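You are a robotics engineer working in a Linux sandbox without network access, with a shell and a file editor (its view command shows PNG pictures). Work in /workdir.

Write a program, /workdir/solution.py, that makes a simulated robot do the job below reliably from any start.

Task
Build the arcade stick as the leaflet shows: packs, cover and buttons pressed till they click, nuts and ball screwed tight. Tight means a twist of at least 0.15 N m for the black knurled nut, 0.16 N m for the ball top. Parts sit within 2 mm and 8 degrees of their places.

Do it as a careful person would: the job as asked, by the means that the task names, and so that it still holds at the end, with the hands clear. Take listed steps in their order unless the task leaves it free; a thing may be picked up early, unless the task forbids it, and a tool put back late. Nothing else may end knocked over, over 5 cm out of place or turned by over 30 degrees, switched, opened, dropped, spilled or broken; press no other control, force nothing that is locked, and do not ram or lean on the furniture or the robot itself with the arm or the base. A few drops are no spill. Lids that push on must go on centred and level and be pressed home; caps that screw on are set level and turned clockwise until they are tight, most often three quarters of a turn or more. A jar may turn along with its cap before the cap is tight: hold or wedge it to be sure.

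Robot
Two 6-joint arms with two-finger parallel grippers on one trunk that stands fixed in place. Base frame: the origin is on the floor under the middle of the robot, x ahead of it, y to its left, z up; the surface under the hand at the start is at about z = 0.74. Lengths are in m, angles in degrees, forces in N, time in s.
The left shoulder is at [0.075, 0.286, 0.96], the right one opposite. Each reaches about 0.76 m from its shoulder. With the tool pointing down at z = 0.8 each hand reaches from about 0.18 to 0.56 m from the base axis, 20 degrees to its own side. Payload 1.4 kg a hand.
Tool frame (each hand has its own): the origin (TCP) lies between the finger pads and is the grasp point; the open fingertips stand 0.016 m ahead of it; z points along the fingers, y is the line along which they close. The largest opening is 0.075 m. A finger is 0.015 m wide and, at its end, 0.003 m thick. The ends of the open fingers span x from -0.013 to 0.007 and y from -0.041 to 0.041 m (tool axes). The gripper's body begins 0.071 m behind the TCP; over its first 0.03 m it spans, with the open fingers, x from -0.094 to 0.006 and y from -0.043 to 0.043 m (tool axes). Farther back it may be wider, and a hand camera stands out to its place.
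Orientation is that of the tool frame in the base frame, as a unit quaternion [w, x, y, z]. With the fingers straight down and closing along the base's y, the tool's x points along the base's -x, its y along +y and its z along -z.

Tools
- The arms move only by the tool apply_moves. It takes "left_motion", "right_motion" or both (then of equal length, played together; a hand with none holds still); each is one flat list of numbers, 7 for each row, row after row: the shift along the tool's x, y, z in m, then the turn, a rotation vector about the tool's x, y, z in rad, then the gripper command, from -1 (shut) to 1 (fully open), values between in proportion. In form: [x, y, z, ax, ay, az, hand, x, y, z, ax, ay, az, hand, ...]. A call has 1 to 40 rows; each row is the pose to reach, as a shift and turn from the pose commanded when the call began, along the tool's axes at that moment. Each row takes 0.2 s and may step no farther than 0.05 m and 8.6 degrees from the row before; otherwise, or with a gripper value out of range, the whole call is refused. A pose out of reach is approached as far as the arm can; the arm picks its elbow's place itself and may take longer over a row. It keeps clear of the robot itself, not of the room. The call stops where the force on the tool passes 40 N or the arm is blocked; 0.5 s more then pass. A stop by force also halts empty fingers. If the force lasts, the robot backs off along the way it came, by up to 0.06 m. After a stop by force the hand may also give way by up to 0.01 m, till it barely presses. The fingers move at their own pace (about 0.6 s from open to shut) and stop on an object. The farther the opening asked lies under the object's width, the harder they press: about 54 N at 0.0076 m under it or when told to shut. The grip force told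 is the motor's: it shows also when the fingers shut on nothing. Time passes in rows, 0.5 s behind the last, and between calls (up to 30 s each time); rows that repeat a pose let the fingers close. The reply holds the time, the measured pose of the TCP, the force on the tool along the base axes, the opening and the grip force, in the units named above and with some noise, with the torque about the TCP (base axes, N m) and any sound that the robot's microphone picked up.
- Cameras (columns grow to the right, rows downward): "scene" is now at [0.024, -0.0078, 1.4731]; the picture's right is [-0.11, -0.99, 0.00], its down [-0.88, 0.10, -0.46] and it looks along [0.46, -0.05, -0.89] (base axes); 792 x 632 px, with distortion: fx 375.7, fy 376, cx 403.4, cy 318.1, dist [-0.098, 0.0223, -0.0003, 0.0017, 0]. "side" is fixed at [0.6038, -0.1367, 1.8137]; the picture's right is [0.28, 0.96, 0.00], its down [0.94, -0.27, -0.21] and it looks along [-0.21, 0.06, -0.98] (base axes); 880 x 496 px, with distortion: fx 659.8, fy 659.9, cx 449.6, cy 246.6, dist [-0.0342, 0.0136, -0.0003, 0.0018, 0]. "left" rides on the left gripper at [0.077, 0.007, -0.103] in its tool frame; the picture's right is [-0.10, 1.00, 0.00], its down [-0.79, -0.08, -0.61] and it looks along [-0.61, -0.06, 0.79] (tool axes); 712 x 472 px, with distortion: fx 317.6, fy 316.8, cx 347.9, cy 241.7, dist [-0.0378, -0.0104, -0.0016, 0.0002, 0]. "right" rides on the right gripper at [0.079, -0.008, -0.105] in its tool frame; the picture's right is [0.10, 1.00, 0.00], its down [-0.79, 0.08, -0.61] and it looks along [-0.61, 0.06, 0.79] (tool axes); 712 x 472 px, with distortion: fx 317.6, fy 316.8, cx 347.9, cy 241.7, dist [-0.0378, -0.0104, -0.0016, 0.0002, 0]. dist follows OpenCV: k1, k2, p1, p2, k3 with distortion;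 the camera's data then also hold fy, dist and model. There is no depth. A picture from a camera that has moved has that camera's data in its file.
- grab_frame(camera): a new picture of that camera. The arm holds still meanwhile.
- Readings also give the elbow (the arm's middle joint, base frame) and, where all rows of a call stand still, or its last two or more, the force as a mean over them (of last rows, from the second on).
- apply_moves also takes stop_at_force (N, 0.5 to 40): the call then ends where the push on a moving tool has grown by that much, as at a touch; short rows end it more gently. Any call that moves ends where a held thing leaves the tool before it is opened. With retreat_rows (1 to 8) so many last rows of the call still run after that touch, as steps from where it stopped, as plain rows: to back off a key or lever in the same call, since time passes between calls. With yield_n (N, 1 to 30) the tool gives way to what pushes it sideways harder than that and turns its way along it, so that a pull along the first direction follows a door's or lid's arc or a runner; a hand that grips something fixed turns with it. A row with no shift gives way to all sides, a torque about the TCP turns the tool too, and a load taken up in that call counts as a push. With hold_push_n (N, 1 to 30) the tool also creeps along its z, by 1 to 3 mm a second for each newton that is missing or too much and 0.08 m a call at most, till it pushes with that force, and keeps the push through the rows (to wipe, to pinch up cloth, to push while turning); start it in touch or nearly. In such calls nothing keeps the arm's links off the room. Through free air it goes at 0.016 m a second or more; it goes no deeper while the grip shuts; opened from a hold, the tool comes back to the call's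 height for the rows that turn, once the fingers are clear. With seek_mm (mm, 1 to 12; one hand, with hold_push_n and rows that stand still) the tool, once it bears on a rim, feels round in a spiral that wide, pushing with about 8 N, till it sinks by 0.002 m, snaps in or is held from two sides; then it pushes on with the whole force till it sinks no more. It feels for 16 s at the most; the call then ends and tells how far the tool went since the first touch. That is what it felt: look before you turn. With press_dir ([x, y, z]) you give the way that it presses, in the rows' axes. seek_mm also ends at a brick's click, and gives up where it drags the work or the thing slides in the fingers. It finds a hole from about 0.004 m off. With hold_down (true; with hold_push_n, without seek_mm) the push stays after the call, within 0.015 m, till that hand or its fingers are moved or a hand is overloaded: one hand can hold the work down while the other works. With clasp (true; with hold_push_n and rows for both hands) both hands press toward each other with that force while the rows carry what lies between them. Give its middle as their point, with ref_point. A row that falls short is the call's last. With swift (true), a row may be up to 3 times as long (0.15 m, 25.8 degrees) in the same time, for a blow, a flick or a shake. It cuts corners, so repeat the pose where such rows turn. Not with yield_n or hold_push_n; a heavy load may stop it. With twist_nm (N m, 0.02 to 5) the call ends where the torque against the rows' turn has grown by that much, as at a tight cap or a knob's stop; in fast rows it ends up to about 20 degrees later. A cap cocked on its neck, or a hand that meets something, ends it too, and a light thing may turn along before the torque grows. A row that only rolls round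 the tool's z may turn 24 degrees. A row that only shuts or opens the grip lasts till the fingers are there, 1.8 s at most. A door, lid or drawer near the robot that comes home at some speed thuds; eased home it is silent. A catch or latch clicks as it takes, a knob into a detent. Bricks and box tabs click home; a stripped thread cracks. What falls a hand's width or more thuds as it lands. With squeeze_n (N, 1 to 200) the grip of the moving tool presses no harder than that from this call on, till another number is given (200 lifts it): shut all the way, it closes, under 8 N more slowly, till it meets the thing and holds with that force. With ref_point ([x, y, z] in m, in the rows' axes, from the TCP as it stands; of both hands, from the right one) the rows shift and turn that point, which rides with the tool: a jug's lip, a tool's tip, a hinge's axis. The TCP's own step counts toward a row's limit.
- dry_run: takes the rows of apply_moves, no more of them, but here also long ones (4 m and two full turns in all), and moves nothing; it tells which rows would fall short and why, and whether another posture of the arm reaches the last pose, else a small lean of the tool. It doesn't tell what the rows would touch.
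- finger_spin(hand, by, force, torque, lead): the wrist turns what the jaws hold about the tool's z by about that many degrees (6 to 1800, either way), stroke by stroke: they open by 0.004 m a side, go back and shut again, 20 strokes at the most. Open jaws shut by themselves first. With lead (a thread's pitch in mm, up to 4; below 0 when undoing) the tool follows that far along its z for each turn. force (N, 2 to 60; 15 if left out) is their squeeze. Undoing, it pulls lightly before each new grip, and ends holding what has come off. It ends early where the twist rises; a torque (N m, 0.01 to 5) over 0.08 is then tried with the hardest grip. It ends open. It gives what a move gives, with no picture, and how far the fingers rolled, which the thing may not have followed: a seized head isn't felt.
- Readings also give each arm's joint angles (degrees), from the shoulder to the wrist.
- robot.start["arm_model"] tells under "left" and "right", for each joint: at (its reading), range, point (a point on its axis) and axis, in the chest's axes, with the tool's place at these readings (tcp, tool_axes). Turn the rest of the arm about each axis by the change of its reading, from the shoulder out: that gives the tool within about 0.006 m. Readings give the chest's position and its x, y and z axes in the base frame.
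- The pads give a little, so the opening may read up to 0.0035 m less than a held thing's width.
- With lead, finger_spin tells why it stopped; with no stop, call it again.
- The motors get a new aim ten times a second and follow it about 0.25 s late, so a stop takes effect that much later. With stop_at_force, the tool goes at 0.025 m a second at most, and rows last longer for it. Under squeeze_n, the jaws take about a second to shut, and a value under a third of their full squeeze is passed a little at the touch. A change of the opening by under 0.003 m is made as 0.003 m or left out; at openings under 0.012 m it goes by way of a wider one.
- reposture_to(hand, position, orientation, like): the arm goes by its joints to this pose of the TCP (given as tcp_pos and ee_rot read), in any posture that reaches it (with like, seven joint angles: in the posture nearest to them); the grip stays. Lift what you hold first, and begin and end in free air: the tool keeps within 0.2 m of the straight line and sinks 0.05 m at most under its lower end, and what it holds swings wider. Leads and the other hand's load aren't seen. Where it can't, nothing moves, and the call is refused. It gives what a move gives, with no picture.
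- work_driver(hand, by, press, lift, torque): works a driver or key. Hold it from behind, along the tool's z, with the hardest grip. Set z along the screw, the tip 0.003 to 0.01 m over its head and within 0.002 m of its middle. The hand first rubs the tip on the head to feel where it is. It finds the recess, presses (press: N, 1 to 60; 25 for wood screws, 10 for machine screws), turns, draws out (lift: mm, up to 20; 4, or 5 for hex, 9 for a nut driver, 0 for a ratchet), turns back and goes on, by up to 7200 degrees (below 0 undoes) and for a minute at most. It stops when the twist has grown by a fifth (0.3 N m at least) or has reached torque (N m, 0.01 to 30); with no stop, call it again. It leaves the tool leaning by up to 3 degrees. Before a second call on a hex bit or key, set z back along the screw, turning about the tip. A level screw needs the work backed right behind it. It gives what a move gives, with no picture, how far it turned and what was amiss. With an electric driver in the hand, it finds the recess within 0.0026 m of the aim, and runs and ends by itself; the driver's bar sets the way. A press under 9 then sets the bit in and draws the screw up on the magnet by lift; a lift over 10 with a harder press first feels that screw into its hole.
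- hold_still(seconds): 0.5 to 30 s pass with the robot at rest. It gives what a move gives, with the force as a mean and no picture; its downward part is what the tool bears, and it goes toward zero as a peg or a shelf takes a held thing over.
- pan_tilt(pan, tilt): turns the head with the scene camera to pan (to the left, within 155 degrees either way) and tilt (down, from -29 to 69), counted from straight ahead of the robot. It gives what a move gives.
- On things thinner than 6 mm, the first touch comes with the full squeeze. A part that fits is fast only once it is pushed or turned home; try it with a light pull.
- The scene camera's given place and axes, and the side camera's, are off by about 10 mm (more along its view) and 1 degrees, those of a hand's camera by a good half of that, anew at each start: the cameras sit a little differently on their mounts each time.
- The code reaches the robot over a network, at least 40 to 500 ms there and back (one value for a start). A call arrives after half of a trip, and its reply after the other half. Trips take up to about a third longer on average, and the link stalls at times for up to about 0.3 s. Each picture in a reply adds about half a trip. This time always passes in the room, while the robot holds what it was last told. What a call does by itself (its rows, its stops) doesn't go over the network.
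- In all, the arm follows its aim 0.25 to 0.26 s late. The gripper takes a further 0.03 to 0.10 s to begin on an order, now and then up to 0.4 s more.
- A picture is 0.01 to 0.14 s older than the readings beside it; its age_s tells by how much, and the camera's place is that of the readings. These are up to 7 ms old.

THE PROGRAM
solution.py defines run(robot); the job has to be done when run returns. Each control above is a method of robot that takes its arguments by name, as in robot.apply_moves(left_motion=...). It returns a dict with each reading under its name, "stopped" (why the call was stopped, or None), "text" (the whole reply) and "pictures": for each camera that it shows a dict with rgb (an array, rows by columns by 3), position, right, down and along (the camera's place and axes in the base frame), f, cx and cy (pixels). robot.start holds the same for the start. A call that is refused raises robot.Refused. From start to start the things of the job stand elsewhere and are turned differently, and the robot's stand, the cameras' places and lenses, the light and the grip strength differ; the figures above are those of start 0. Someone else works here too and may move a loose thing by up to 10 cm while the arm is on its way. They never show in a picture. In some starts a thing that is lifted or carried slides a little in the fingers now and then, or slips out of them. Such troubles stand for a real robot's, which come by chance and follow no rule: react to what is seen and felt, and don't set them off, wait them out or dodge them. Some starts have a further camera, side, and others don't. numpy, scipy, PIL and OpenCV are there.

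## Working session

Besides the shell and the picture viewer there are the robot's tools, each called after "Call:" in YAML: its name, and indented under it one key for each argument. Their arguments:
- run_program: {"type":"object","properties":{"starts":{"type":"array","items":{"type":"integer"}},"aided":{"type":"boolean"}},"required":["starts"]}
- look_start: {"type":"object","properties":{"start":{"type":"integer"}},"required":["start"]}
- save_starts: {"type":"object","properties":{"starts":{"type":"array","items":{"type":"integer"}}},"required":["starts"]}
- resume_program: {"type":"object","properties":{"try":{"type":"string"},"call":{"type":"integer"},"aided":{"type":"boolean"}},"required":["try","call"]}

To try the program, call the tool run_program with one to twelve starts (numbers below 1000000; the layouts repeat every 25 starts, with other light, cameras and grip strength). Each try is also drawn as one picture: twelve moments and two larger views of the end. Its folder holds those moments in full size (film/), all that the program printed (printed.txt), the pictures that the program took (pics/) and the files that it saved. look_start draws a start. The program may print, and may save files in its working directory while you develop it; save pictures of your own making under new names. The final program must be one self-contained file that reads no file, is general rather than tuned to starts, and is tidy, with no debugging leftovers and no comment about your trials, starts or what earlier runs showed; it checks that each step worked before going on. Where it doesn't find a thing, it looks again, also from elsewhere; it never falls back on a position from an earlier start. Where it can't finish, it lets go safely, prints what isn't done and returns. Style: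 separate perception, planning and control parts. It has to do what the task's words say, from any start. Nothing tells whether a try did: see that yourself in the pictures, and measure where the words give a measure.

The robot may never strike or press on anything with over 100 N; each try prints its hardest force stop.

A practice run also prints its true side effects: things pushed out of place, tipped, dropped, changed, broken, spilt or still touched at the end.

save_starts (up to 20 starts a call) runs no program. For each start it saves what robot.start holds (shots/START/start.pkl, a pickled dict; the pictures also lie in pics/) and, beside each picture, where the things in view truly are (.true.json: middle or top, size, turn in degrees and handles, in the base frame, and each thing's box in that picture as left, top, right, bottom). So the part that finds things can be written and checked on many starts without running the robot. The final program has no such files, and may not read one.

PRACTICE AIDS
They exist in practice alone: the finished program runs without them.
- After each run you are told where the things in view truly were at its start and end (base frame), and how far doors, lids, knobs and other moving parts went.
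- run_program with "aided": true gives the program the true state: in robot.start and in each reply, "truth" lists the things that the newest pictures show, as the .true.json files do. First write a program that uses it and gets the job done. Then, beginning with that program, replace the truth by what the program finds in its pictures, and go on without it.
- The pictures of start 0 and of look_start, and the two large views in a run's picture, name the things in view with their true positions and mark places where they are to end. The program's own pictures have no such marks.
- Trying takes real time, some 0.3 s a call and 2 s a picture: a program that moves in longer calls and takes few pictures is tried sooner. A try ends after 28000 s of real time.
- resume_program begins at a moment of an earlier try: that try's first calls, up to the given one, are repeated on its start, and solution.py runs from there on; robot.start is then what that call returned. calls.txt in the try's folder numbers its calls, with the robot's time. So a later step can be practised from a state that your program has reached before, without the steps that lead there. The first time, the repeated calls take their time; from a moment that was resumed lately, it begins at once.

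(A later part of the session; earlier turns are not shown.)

```bash
cd /workdir && ls -la . src dev runs && wc -l src/*.py dev/*.py solution.py
```

```text
.:
total 128
drwxr-xr-x  9 agent agent  4096 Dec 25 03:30 .
drwxr-xr-x 22 root  root   4096 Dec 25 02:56 ..
drwxr-xr-x  2 agent agent  4096 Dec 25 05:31 dev
drwxr-xr-x  2 agent agent  4096 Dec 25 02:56 pics
drwxr-xr-x 13 agent agent  4096 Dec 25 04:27 runs
drwxr-xr-x 27 agent agent  4096 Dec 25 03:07 shots
-rw-r--r--  1 agent agent 90339 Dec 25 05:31 solution.py
drwxr-xr-x  2 agent agent  4096 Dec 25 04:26 src
drwxr-xr-x  3 agent agent  4096 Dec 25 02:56 start0
drwxr-xr-x  3 agent agent  4096 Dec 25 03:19 v

dev:
total 540
drwxr-xr-x 2 agent agent   4096 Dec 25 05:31 .
drwxr-xr-x 9 agent agent   4096 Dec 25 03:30 ..
-rw-r--r-- 1 agent agent   1600 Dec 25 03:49 arm0.py
-rw-r--r-- 1 agent agent   1756 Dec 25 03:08 base0.py
-rw-r--r-- 1 agent agent    495 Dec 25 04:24 build.py
-rw-r--r-- 1 agent agent 355334 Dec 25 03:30 cal.pkl
-rw-r--r-- 1 agent agent   1452 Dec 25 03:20 cam0.py
-rw-r--r-- 1 agent agent   6139 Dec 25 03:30 caseba.py
-rw-r--r-- 1 agent agent   2625 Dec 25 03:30 core0.py
-rw-r--r-- 1 agent agent   2362 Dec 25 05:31 devhead.py
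-rw-r--r-- 1 agent agent    647 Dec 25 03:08 e1.py
-rw-r--r-- 1 agent agent   1803 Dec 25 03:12 e2.py
-rw-r--r-- 1 agent agent   2073 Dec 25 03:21 e3.py
-rw-r--r-- 1 agent agent   2691 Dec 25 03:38 e4.py
-rw-r--r-- 1 agent agent   2473 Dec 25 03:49 e5.py
-rw-r--r-- 1 agent agent   2383 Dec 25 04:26 e6.py
-rw-r--r-- 1 agent agent   8835 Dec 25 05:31 e7.py
-rw-r--r-- 1 agent agent   2311 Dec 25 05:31 fake.py
-rw-r--r-- 1 agent agent   5358 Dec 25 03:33 fingba.py
-rw-r--r-- 1 agent agent   1728 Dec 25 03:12 kin0.py
-rw-r--r-- 1 agent agent   3408 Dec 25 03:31 kinfit.py
-rw-r--r-- 1 agent agent   2400 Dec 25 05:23 lib.py
-rw-r--r-- 1 agent agent    844 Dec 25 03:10 mont.py
-rw-r--r-- 1 agent agent   2339 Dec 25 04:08 t_cal.py
-rw-r--r-- 1 agent agent   3790 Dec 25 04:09 t_dims.py
-rw-r--r-- 1 agent agent   1489 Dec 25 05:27 t_fric.py
-rw-r--r-- 1 agent agent   2186 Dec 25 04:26 t_plan.py
-rw-r--r-- 1 agent agent    691 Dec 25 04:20 t_reach.py
-rw-r--r-- 1 agent agent  65949 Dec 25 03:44 truth.pkl

runs:
total 52
drwxr-xr-x 13 agent agent 4096 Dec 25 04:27 .
drwxr-xr-x  9 agent agent 4096 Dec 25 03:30 ..
drwxr-xr-x  4 agent agent 4096 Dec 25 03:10 003_start0
drwxr-xr-x  4 agent agent 4096 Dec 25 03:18 004_start0
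drwxr-xr-x  4 agent agent 4096 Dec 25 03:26 005_start0
drwxr-xr-x  4 agent agent 4096 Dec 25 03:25 005_start20
drwxr-xr-x  4 agent agent 4096 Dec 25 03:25 005_start4
drwxr-xr-x  4 agent agent 4096 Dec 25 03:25 005_start9
drwxr-xr-x  4 agent agent 4096 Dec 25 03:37 006_start0
drwxr-xr-x  4 agent agent 4096 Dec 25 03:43 007_start0
drwxr-xr-x  4 agent agent 4096 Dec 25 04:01 008_start0
drwxr-xr-x  4 agent agent 4096 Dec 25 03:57 008_start3
drwxr-xr-x  4 agent agent 4096 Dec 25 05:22 009_start1

src:
total 100
drwxr-xr-x 2 agent agent  4096 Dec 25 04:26 .
drwxr-xr-x 9 agent agent  4096 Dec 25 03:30 ..
-rw-r--r-- 1 agent agent  3689 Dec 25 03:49 a_geometry.py
-rw-r--r-- 1 agent agent  3921 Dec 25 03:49 b_arm.py
-rw-r--r-- 1 agent agent  6311 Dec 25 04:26 c_shapes.py
-rw-r--r-- 1 agent agent  9510 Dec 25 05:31 d_things.py
-rw-r--r-- 1 agent agent  9958 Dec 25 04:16 e_pictures.py
-rw-r--r-- 1 agent agent  7087 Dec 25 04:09 f_calibration.py
-rw-r--r-- 1 agent agent  2982 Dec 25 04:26 g_world.py
-rw-r--r-- 1 agent agent  1765 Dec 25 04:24 h_parts.py
-rw-r--r-- 1 agent agent 14928 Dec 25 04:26 i_planning.py
-rw-r--r-- 1 agent agent 11649 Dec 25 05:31 j_control.py
-rw-r--r-- 1 agent agent  7340 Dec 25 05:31 k_job.py
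   131 src/a_geometry.py
    74 src/b_arm.py
   140 src/c_shapes.py
   171 src/d_things.py
   192 src/e_pictures.py
   130 src/f_calibration.py
    70 src/g_world.py
    31 src/h_parts.py
   255 src/i_planning.py
   216 src/j_control.py
   146 src/k_job.py
    28 dev/arm0.py
    31 dev/base0.py
     8 dev/build.py
    23 dev/cam0.py
    91 dev/caseba.py
    45 dev/core0.py
    38 dev/devhead.py
    15 dev/e1.py
    29 dev/e2.py
    36 dev/e3.py
    43 dev/e4.py
    37 dev/e5.py
    37 dev/e6.py
    98 dev/e7.py
    25 dev/fake.py
    75 dev/fingba.py
    32 dev/kin0.py
    53 dev/kinfit.py
    33 dev/lib.py
    19 dev/mont.py
    30 dev/t_cal.py
    42 dev/t_dims.py
    28 dev/t_fric.py
    33 dev/t_plan.py
    14 dev/t_reach.py
  1694 solution.py
  4193 total
```

```bash
cd /workdir && cat src/a_geometry.py src/b_arm.py src/c_shapes.py src/d_things.py
```

```text
"""Builds the arcade stick that the leaflet shows.

The file has five parts: geometry and models, perception, planning, control, and the job itself.
Lengths are in metres and angles in degrees. A pose is a 4 x 4 matrix; most helpers take stacks of them.
"""
import itertools
from dataclasses import dataclass, field

import cv2
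import numpy as np
from scipy.spatial.transform import Rotation

cv2.setNumThreads(1)

# ======================================================================================================================
# Geometry
# ======================================================================================================================

MM = 1e-3
DEG = np.pi / 180
X, Y, Z = np.eye(3)


def norm(v):
    return np.linalg.norm(v, axis=-1)


def unit(v):
    v = np.asarray(v, float)
    return v / np.maximum(norm(v), 1e-12)[..., None]


def dot(a, b):
    return (a * b).sum(-1)


def angle_between(a, b):
    return np.arccos(np.clip(dot(unit(a), unit(b)), -1, 1)) / DEG


def pose(rotation=np.eye(3), place=(0, 0, 0)):
    rotation, place = np.asarray(rotation, float), np.asarray(place, float)
    result = np.zeros(np.broadcast_shapes(rotation.shape[:-2], place.shape[:-1]) + (4, 4))
    result[..., :3, :3], result[..., :3, 3], result[..., 3, 3] = rotation, place, 1
    return result


def shift(x=0.0, y=0.0, z=0.0):
    return pose(place=np.stack(np.broadcast_arrays(x, y, z), -1))


def rotation_of(vector):
    vector = np.array(vector, float)
    return Rotation.from_rotvec(vector.reshape(-1, 3)).as_matrix().reshape(vector.shape[:-1] + (3, 3))


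def turn(axis, degrees):
    return pose(rotation_of(np.asarray(degrees, float)[..., None] * DEG * axis))


def twist(step):
    """The pose of a shift and a rotation vector."""
    step = np.asarray(step, float)
    return pose(rotation_of(step[..., 3:]), step[..., :3])


def untwist(frame):
    vector = Rotation.from_matrix(frame[..., :3, :3].reshape(-1, 3, 3)).as_rotvec()
    return np.concatenate([place_of(frame), vector.reshape(frame.shape[:-2] + (3,))], -1)


def place_of(frame):
    return frame[..., :3, 3]


def axis_of(frame, index=2):
    return frame[..., :3, index]


def inverse(frame):
    rotation = np.swapaxes(frame[..., :3, :3], -1, -2)
    return pose(rotation, -(rotation @ frame[..., :3, 3:])[..., 0])


def swing(frame, vectors):
    return np.asarray(vectors, float) @ np.swapaxes(frame[..., :3, :3], -1, -2)


def carry(frame, points):
    return swing(frame, points) + (place_of(frame) if frame.ndim == 2 else place_of(frame)[..., None, :])


def moved(frame, offset):
    return pose(place=offset) @ frame


def about(point, rotation):
    return pose(place=point) @ rotation @ pose(place=-np.asarray(point))


def swing_onto(start, end):
    """The shortest turn that takes one direction to another."""
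    normal = np.cross(start, end)
    normal = np.where(norm(normal)[..., None] < 1e-9, np.cross(start, [0.48, 0.6, 0.64]), normal)
    return turn(unit(normal), angle_between(start, end))


def between(first, second, shares):
    step = untwist(inverse(first) @ second)
    return first @ twist(np.multiply.outer(shares, step))


def gap(first, second):
    """Distance and angle between two poses."""
    step = untwist(inverse(first) @ second)
    return norm(step[..., :3]), norm(step[..., 3:]) / DEG


def grid(*ranges):
    return np.stack(np.meshgrid(*ranges, indexing="ij"), -1).reshape(-1, len(ranges))


def products(first, second):
    return (first.reshape(-1, 1, 4, 4) @ second.reshape(1, -1, 4, 4)).reshape(-1, 4, 4)


def circle(count):
    angles = np.arange(count) * 2 * np.pi / count
    return np.stack([np.cos(angles), np.sin(angles)], -1)


# ======================================================================================================================
# Model of the arms
# ======================================================================================================================

SIDES = {"left": 1.0, "right": -1.0}
JOINT_LIMITS = np.array([[-148, 173], [-88, 118], [2, 175], [-88, 88], [2, 178], [-118, 118]], float)
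UPPER_ARM, FOREARM, FOREARM_BEND, WRIST, HAND, FINGER_BEND = 0.264, 0.245, 0.06, 0.074, 0.1663, 0.044
SHOULDER_ARM = 0.02
FULL_OPENING = 0.075
POINTING_DOWN = turn(Y, 180)
LINK_MASSES = np.array([1.2, 1.0, 0.45, 0.35, 0.7])


def shoulder_of(hand):
    return np.array([0.06, 0.3 * SIDES[hand], 0.96])


def tool_pose(place, yaw, pitch=0.0):
    """The fingers point down, leaning away from the hand's camera by `pitch`."""
    return pose(place=place) @ turn(Z, yaw) @ turn(Y, -np.asarray(pitch, float)) @ POINTING_DOWN


def chain(hand, joints):
    """The tool's pose, and a point on each joint's axis and its direction."""
    side, q = SIDES[hand], np.moveaxis(np.asarray(joints, float), -1, 0)
    links = [(shoulder_of(hand), -side * Z, q[0]), (SHOULDER_ARM * X, Y, q[1]), (UPPER_ARM * Z, Y, q[2] - 90),
             (FOREARM * X + FOREARM_BEND * Z, Y, q[3]), (WRIST * X, side * Z, q[4] - 90), (HAND / 2 * X, -side * X, q[5])]
    frame, points, axes = np.eye(4), [], []
    for offset, axis, angle in links:
        frame = frame @ pose(place=offset) @ turn(axis, angle)
        points.append(place_of(frame))
        axes.append(frame[..., :3, :3] @ axis)
    tool = frame @ shift(HAND / 2) @ turn(Y, 90) @ shift(FINGER_BEND)
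    return tool, np.stack(points, -2), np.stack(axes, -2)


def solve_joints(hand, tool):
    """The joint angles that give a pose of the tool; NaN where it is too far away."""
    side, along, across = SIDES[hand], axis_of(tool), axis_of(tool, 0)
    wrist = place_of(tool) - HAND * along - FINGER_BEND * across - shoulder_of(hand)
    heading = np.arctan2(wrist[..., 1], wrist[..., 0])
    outward = np.stack([np.cos(heading), np.sin(heading), 0 * heading], -1)
    sideways = np.cross(Z, outward)
    yaw = np.arcsin(np.clip(dot(along, sideways), -1, 1))
    pitch = np.arctan2(-along[..., 2], dot(along, outward))
    pitch = np.where(pitch < -np.pi / 2, pitch + 2 * np.pi, pitch)
    out, up = dot(wrist, outward) - SHOULDER_ARM - WRIST * np.cos(pitch), wrist[..., 2] + WRIST * np.sin(pitch)
    forearm = np.hypot(FOREARM, FOREARM_BEND)
    cosine = (out ** 2 + up ** 2 - UPPER_ARM ** 2 - forearm ** 2) / (2 * UPPER_ARM * forearm)
    bend = np.arccos(np.where(abs(cosine) <= 1, cosine, np.nan))
    shoulder = np.arctan2(out, up) - np.arctan2(forearm * np.sin(bend), UPPER_ARM + forearm * np.cos(bend))
    elbow = bend + np.arctan2(FOREARM_BEND, FOREARM)
    unrolled = -np.sin(pitch)[..., None] * outward - np.cos(pitch)[..., None] * Z
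    roll = np.arctan2(dot(np.cross(unrolled, across), along), dot(unrolled, across))
    return np.stack([-side * heading, shoulder, elbow, pitch - shoulder - elbow + np.pi / 2,
                     np.pi / 2 + side * yaw, -side * roll], -1) / DEG


def jacobian(hand, joints):
    """Shift and turn of the tool (rows) for a radian of each joint (columns)."""
    tool, points, axes = chain(hand, joints)
    return np.swapaxes(np.concatenate([np.cross(axes, place_of(tool)[..., None, :] - points), axes], -1), -1, -2)


def gravity_torques(hand, joints):
    tool, points, axes = chain(hand, joints)
    gripper = place_of(tool @ shift(-0.03, 0, -0.095))
    centres = np.stack([points[..., 1:3, :].mean(-2), points[..., 2:4, :].mean(-2), points[..., 4, :],
                        points[..., 5, :], gripper], -2)
    moments = np.cross(centres[..., None, :, :] - points[..., None, :], -9.81 * LINK_MASSES[:, None] * Z)
    borne = np.arange(1, 6) >= np.arange(6)[:, None]
    return (dot(moments, axes[..., None, :]) * borne).sum(-1)


# ======================================================================================================================
# Shapes
# ======================================================================================================================

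BRIGHT = np.ones(3) / 3
SMOOTH, CREASE, MARK = range(3)
EDGE = np.dtype([("point", float, 3), ("tangent", float, 3), ("outward", float, 3), ("faces", float, (2, 3)),
                 ("tint", float, 3), ("sort", int), ("piece", int)])


def edge_samples(starts, ends, spacing, **fields):
    """Points along straight edges, each with the fields of its edge."""
    starts, ends = np.reshape(starts, (-1, 3)), np.reshape(ends, (-1, 3))
    counts = np.maximum(1, np.round(norm(ends - starts) / spacing)).astype(int)
    edges = np.zeros(len(starts), EDGE)
    edges["point"], edges["tangent"], edges["piece"] = starts, ends - starts, -1
    for name, value in fields.items():
        edges[name] = value
    edges = np.repeat(edges, counts)
    edges["point"] += edges["tangent"] * np.concatenate([(np.arange(n) + 0.5) / n for n in counts])[:, None]
    edges["tangent"] = unit(edges["tangent"])
    return edges


def rectangle(half_x, half_y):
    return np.array([[1, 1], [-1, 1], [-1, -1], [1, -1]]) * [half_x, half_y]


def level(outline, z):
    return np.c_[outline, np.full(len(outline), z)] * MM


def mark(outline, z, tint, facing=1, spacing=3):
    """The border of a hole or label (mm) on a level face. `tint` weighs the colours that are stronger inside it."""
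    starts = level(outline, z)
    ends = np.roll(starts, -1, 0)
    return edge_samples(starts, ends, spacing * MM, outward=unit(np.cross(ends - starts, Z)), faces=facing * Z,
                        tint=tint, sort=MARK)


class Piece:
    """A convex solid, given as level outlines from the bottom up."""

    def __init__(self, rings, is_round):
        self.rings, self.is_round = np.array(rings), is_round
        self.corners = self.rings.reshape(-1, 3)
        self.following = np.roll(self.rings, -1, 1)
        self.walls = unit(np.cross((self.following - self.rings)[:-1], np.diff(self.rings, axis=0)))
        self.normals = np.vstack([self.walls.reshape(-1, 3), Z, -Z])
        self.offsets = (self.corners @ self.normals.T).max(0)
        self.middle = (self.corners.max(0) + self.corners.min(0)) / 2
        self.half = np.ptp(self.corners, axis=0) / 2

    def edges(self, spacing):
        cap = np.broadcast_to(Z, self.walls[:1].shape)
        tiers = np.concatenate([-cap, self.walls, cap])
        starts = np.concatenate([self.rings, self.rings[:-1]])
        ends = np.concatenate([self.following, self.rings[1:]])
        faces = np.concatenate([np.stack([tiers[:-1], tiers[1:]], -2),
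                                np.stack([np.roll(self.walls, 1, 1), self.walls], -2)]).reshape(-1, 2, 3)
        sort = np.where(angle_between(faces[:, 0], faces[:, 1]) > 50, CREASE, SMOOTH)
        return edge_samples(starts, ends, spacing, faces=faces, outward=unit(faces.sum(1)), sort=sort)

    def crossing(self, eyes, points):
        """Whether each line of sight meets the solid, and at what share of the way to its point."""
        rate = (points - eyes) @ self.normals.T
        share = (self.offsets - 0.1 * MM - eyes @ self.normals.T) / np.where(abs(rate) < 1e-9, 1e-9, rate)
        enters, leaves = np.where(rate < 0, share, -np.inf).max(-1), np.where(rate > 0, share, np.inf).min(-1)
        return enters < leaves, enters

    def distance(self, points):
        """From the box or cylinder round the solid; below zero inside it."""
        points = abs(points - self.middle)
        if self.is_round:
            beyond = np.stack([np.hypot(points[..., 0], points[..., 1]), points[..., 2]], -1) - self.half[1:]
        else:
            beyond = points - self.half
        return norm(np.maximum(beyond, 0)) + np.minimum(beyond.max(-1), 0)


class Globe(Piece):
    def distance(self, points):
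        return norm(points) - norm(self.corners).max()


def lathe(*profile, sort=Piece):
    """A turned piece, from pairs of radius and height in mm."""
    return sort([level(circle(32) * radius, z) for radius, z in profile], True)


def ball(radius, foot):
    angles = np.linspace(np.arccos(-foot / radius), 174 * DEG, 14)
    return lathe(*zip(radius * np.sin(angles), -radius * np.cos(angles)), sort=Globe)


def rod(radius, bottom, top):
    return lathe((radius, bottom), (radius, top))


def block(length, width, bottom, top, at=(0, 0)):
    return Piece([level(rectangle(length / 2, width / 2) + at, z) for z in (bottom, top)], False)


class Shape:
    """Convex pieces and marks, with the edges that a camera can see of them."""

    def __init__(self, pieces, marks=(), tint=(0, 0, 0), spacing=3):
        self.pieces, self.tint = list(pieces), np.array(tint, float)
        edges = [piece.edges(spacing * MM) for piece in self.pieces]
        for index, own in enumerate(edges):
            own["piece"] = index
        self.edges = np.concatenate(edges + list(marks))
        self.corners = np.vstack([piece.corners for piece in self.pieces] or [self.edges["point"]])
        self.radius = norm(self.corners).max()

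    def seen_from(self, eye):
        """The edges in view. Those of the outline take the shape's tint."""
        facing = dot(self.edges["faces"], (eye - self.edges["point"])[:, None]) > 0
        facing |= ~self.edges["faces"].any(-1)
        outline = facing[:, 0] != facing[:, 1]
        chosen = outline | (facing[:, 0] & (self.edges["sort"] != SMOOTH))
        edges, outline = self.edges[chosen], outline[chosen]
        hidden = np.zeros(len(edges), bool)
        for index, piece in enumerate(self.pieces if len(self.pieces) > 1 else ()):
            meets, share = piece.crossing(eye, edges["point"])
            meets &= edges["piece"] != index
            hidden |= meets & (share < 0.999)
            outline &= ~meets
        edges["tint"][outline] = self.tint
        edges["sort"][outline] = MARK
        return edges[~hidden]

    def distance(self, points):
        return np.min([piece.distance(points) for piece in self.pieces], 0)

    def depth(self, frame):
        """How far the shape reaches below its origin when it is turned like `frame`."""
        return -(frame[..., 2, :3] @ self.corners.T).min(-1)


# ======================================================================================================================
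# The hand and the things of the job (dimensions in mm)
# ======================================================================================================================

TABLE_TOP, MAT_TOP, WASHER_STAND_TOP, CASE_TOP = 0.740, 0.748, 0.7567, 0.798
FINGERTIP = 16 * MM
FINGER_RIDGE = np.array([[4.95, 2.79, 16.2], [5.09, 7.62, -11.25], [5.6, 22.1, -47.35]]) * MM
FINGER_BACK = np.array([[4.93, 0.06, 15.95], [-5.99, 0.1, 16.0], [-18.61, 0.08, 1.85], [-41.5, 1.57, -24.0]]) * MM


def finger_outline(opening):
    """The edges of the dark fingers that stand out against the room in the hand's own camera."""
    edges = []
    for side, (line, outward) in itertools.product((1, -1), ((FINGER_RIDGE, Y), (FINGER_BACK, -Y))):
        line = (line + opening / 2 * Y) * [1, side, 1]
        edges.append(edge_samples(line[:-1], line[1:], 2.5 * MM, outward=side * outward, tint=-BRIGHT, sort=MARK))
    return Shape([], edges)


def hand_hulls(opening):
    """Convex pieces that cover the fingers and the gripper's body in the hand's own camera."""
    sections = [[(x, y, z) for x in (front, back) for y in (-0.3, thick)] for front, back, thick, z in
                ((5.3, -6.5, 3.1, 16.5), (5.5, -30, 7.9, -11), (9, -75, 30, -64))]
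    fingers = [(np.vstack(sections[i:i + 2]) * MM + opening / 2 * Y) * [1, side, 1] for i in (0, 1) for side in (1, -1)]
    return fingers + [block(110, 130, -85, -58, at=(-43, 0)).corners]


def finger_spheres():
    """Spheres (x, y, z, radius) that fill the finger whose pad lies in the plane y = 0."""
    spheres = []
    for z in (14.6, 11, 6, 0, -7, -15, -25, -37, -50):
        radius = np.interp(z, (-53, -11, 16), (24.7, 7.6, 2.8)) / 2
        front, back = 6 - radius, np.interp(z, (-41, 2, 16), (-57, -19, -6.5)) + radius
        spheres += [(x, radius, z, radius) for x in np.linspace(back, front, int((front - back) / (radius + 2.5)) + 2)]
    return np.array(spheres) * MM


FINGER_SPHERES = finger_spheres()
BODY_SPHERES = np.array([(x, y, -88, 21) for x in (-79, -56, -33, -10) for y in (-33, -11, 11, 33)]
                        + [(-44, 0, -125, 44), (-44, 0, -175, 47), (-44, 0, -235, 52), (15, 0, -120, 17),
                           (45, 0, -115, 17), (78, 0, -104, 28)]) * MM


def hand_spheres(opening):
    finger = FINGER_SPHERES + [0, opening / 2, 0, 0]
    return np.vstack([finger, finger * [1, -1, 1, 1], BODY_SPHERES])


LARGE_HOLES = [(-4, -8), (10, -45), (10, -82), (4, -119), (-42, -8), (-28, -45), (-28, -82), (-34, -119)]
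SMALL_HOLES = [(62, -45), (62, -82), (62, -119)]
BATTERY_BAY, ENCODER_BAY, COVER_PLACE, LEVER_HOLE = (62, 103), (62, 48), (62, 76.5), (-28, 92)
STUDS = [(14, 92), (-70, 92)]

CASE_FACE = Shape([], [
    *[mark(circle(24) * 15 + at, 0, -BRIGHT, spacing=5) for at in LARGE_HOLES],
    *[mark(circle(24) * 12 + at, 0, -BRIGHT, spacing=5) for at in SMALL_HOLES],
    mark(rectangle(14.5, 24.5) + BATTERY_BAY, 0, -BRIGHT, spacing=5),
    mark(rectangle(14.5, 21.5) + ENCODER_BAY, 0, -BRIGHT, spacing=5),
    mark(rectangle(21.6, 21.6) + LEVER_HOLE, 0, -BRIGHT, spacing=5),
    mark(rectangle(2.1, 72) + (-75.8, -57.5), 0, -Y, spacing=8),
    mark(rectangle(95, 150), 0, BRIGHT, spacing=8)])
CASE_BODY = Shape([block(190, 300, -50, 0)])
CASE_STUDS = Shape([block(5, 5, 0, 12, at) for at in STUDS] + [block(36, 3, 0, 4, (62, y)) for y in (20, 133)])

# The bench round the case, in the case's frame: the mat's and the table's outlines and what stands on them.
MAT_AREA, TABLE_AREA = np.array([[-176, -370], [124, 370]]) * MM, np.array([[-201, -620], [330, 485]]) * MM
MAT = Shape([block(300, 740, -58, -50, (-26, 0))], tint=-BRIGHT, spacing=10)
TABLE = Shape([block(546, 1300, -100, -58, (72, -165))], spacing=100)
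PEGS = Shape([block(6, 6, -50, -41, (-64, y)) for y in (195, 315)])
WASHER_STAND, WASHER_STAND_PLACE = Shape([rod(10, -50, -41.5), rod(5.5, -41.5, -37.5)]), (-0.064, 0.255, 0)
CARD = Shape([block(12, 86, -50, -4, (120, 325))])
LEAFLET, LEAFLET_POSE = Shape([block(60, 424, -10, 302, (25, 0))], spacing=100), shift(0.135, 0, -0.05) @ turn(Y, 33)
CHEST = Shape([block(320, 860, 790, 882), block(120, 120, 882, 1500)], spacing=100)
SHOULDER = Shape([rod(75, -80, 300)], spacing=100)


def pinches(height, bite, width, closings=np.eye(4), cost=0.0):
    """Grasps that shut on a point of a part's axis, leaning by any angle; the fingertips pass it by `bite`."""
    tools = turn(Y, np.arange(0, 360, 7.5)) @ shift(0.3 * bite * MM, 0, bite * MM - FINGERTIP)
    return [(frame, width * MM, cost) for frame in shift(z=height * MM) @ products(closings, tools)]


class Kind:
    """A sort of part: its shape, how it may be grasped, the spins that leave it as it was, and how it can rest."""

    def __init__(self, name, shape, grasps, spins, rests):
        self.name, self.shape, self.spins, self.rests = name, shape, turn(Z, np.arange(spins) * 360 / spins), rests
        self.is_round = spins > 2
        frames, widths, costs = map(np.array, zip(*grasps))
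        free = np.ones(len(frames), bool)
        for width in np.unique(widths):
            spheres, chosen = hand_spheres(width + 2 * MM), widths == width
            free[chosen] = (shape.distance(carry(frames[chosen], spheres[:, :3])) - spheres[:, 3]).min(1) > 0
        self.grasps, self.widths, self.costs = frames[free], widths[free], costs[free]


UPRIGHT, ON_END, ON_SIDE, UPSIDE_DOWN = np.eye(4), turn(Y, 90), turn(X, 90), turn(X, 180)
BOTH_WAYS, CROSSWISE, FLATWISE = turn(Z, [0, 180]), turn(Z, [90, 270]), turn(X, [90, 270])
TINTS = {name: np.array(tint) / 2 for name, tint in dict(
    red=(1, -0.6, -0.4), orange=(0.8, 0, -0.8), yellow=(0.45, 0.45, -0.9), green=(-0.7, 1, -0.3),
    blue=(-0.8, 0, 0.8), purple=(0.25, -0.9, 0.65), white=2 * BRIGHT).items()}


def button(colour, hole):
    pieces = [lathe((hole - 1.5, -14.5), (hole - 0.35, -12.6), (hole - 0.35, 6.5)), rod(hole + 1.45, 6.5, 9.6),
              lathe((hole - 2.7, 9.6), (hole - 2.7, 12.6), (0.7 * hole - 2, 13.9), (2, 14.5))]
    grasps = pinches(8, 4, 2 * hole + 3) + pinches(8, 7, 2 * hole + 3, cost=-0.3)
    return Kind(f"{colour} button", Shape(pieces, tint=TINTS[colour]), grasps, 24, [UPRIGHT, turn(Y, 85), UPSIDE_DOWN])


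def pack(name, length, colour, stripe):
    shape = Shape([block(length - 0.3, 27.5, -9, 8.8)], [mark(rectangle(4, 11) + (length / 2 - 6.2, 0), 8.8, TINTS[stripe])],
                  TINTS[colour])
    grasps = (pinches(5, 3, 28, BOTH_WAYS) + pinches(5, 3, length, CROSSWISE, 0.5) + pinches(0, 4, 28, BOTH_WAYS, 0.5)
              + pinches(0, 4, length, CROSSWISE, 1) + pinches(0, 4, 18, FLATWISE, 1))
    return Kind(name, shape, grasps, 1, [UPRIGHT, ON_SIDE, inverse(ON_SIDE), UPSIDE_DOWN])


def bore(radius, z, facing=1):
    return mark(circle(16) * radius, z, -BRIGHT, facing)


BALL_RADIUS, BALL_FOOT = 17.5, -15.5

BATTERY = pack("battery pack", 48, "blue", "red")
ENCODER = pack("encoder", 42, "purple", "white")
COVER = Kind("bay cover", Shape([block(120.6, 41.8, -7, 6.9)], spacing=4), pinches(2, 4, 42), 2, [UPRIGHT, UPSIDE_DOWN])
LEVER = Kind("lever unit", Shape([block(40, 40, -34.5, -8), block(104, 54, -8, -6), rod(4.55, -6, 25.3), rod(2.6, 25.3, 34.3)],
                                 [mark(circle(12) * 3 + (x, 0), -6, -BRIGHT) for x in (-42, 42)], spacing=4),
             pinches(15, 9, 9, turn(Z, np.arange(0, 180, 15))), 2, [UPRIGHT])
NUT = Kind("nut", Shape([rod(6, -7, -3), rod(10.85, -3, 7)], [bore(2.7, 7), bore(2.7, -7, -1)]),
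           pinches(2, 5, 22) + pinches(2, 3, 22, cost=0.5), 24, [UPRIGHT, ON_END, UPSIDE_DOWN])
SLEEVE = Kind("sleeve", Shape([rod(6.85, -14.5, 14.4)], [bore(4.8, 14.4), bore(4.8, -14.5, -1)], BRIGHT),
              pinches(5, 7, 14) + pinches(0, 4, 14, cost=0.5), 24, [UPRIGHT, ON_END])
WASHER = Kind("dust washer", Shape([rod(19, -1, 1)], [mark(circle(16) * 7.5, 1, 0 * BRIGHT)]),
              pinches(0, 3.5, 38), 24, [UPRIGHT])
BALL = Kind("ball top", Shape([ball(BALL_RADIUS, BALL_FOOT)], [bore(3.1, BALL_FOOT, -1)], TINTS["red"]),
            pinches(0, 8, 35) + pinches(0, 8, 35, turn(X, [-40, -20, 20, 40]), 0.7), 24,
            [UPRIGHT] + list(turn(Y, [60, 90, 120, 150])))
BUTTONS = {colour: button(colour, 15) for colour in ("red", "yellow", "green", "blue")}
BUTTONS.update({colour: button(colour, 12) for colour in ("white", "orange")})


@dataclass
class Step:
    """One part's place on the case. Coming down, it meets its counterpart `entry` above that place, and the hand
    takes it down to `let_go` above it."""
    kind: Kind
    seat: np.ndarray
    entry: float
    let_go: float
    finish: str


def make_step(kind, at, z, entry, let_go, finish, yaw=0):
    return Step(kind, shift(at[0] * MM, at[1] * MM, z * MM) @ turn(Z, yaw), entry * MM, let_go * MM, finish)


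LEAFLET_STEPS = [
    make_step(BATTERY, BATTERY_BAY, 0, 9, 3, "press", 90),
    make_step(ENCODER, ENCODER_BAY, 0, 9, 3, "press", 90),
    make_step(COVER, COVER_PLACE, 7, 9, 1, "press", 90),
    make_step(LEVER, LEVER_HOLE, 8, 27, 0, "none"),
    *[make_step(NUT, at, 9, 10, 5, "screw") for at in STUDS],
    make_step(SLEEVE, LEVER_HOLE, 16.5, 40, 32, "none"),
    make_step(WASHER, LEVER_HOLE, 3, 29, 20, "none"),
    make_step(BALL, LEVER_HOLE, 49, 10, 7, "screw"),
    *[make_step(BUTTONS[colour], at, -6.5, 21, 10, "press") for colour, at in zip(
        "white orange white red yellow green blue green blue red yellow".split(), SMALL_HOLES + LARGE_HOLES)]]
```

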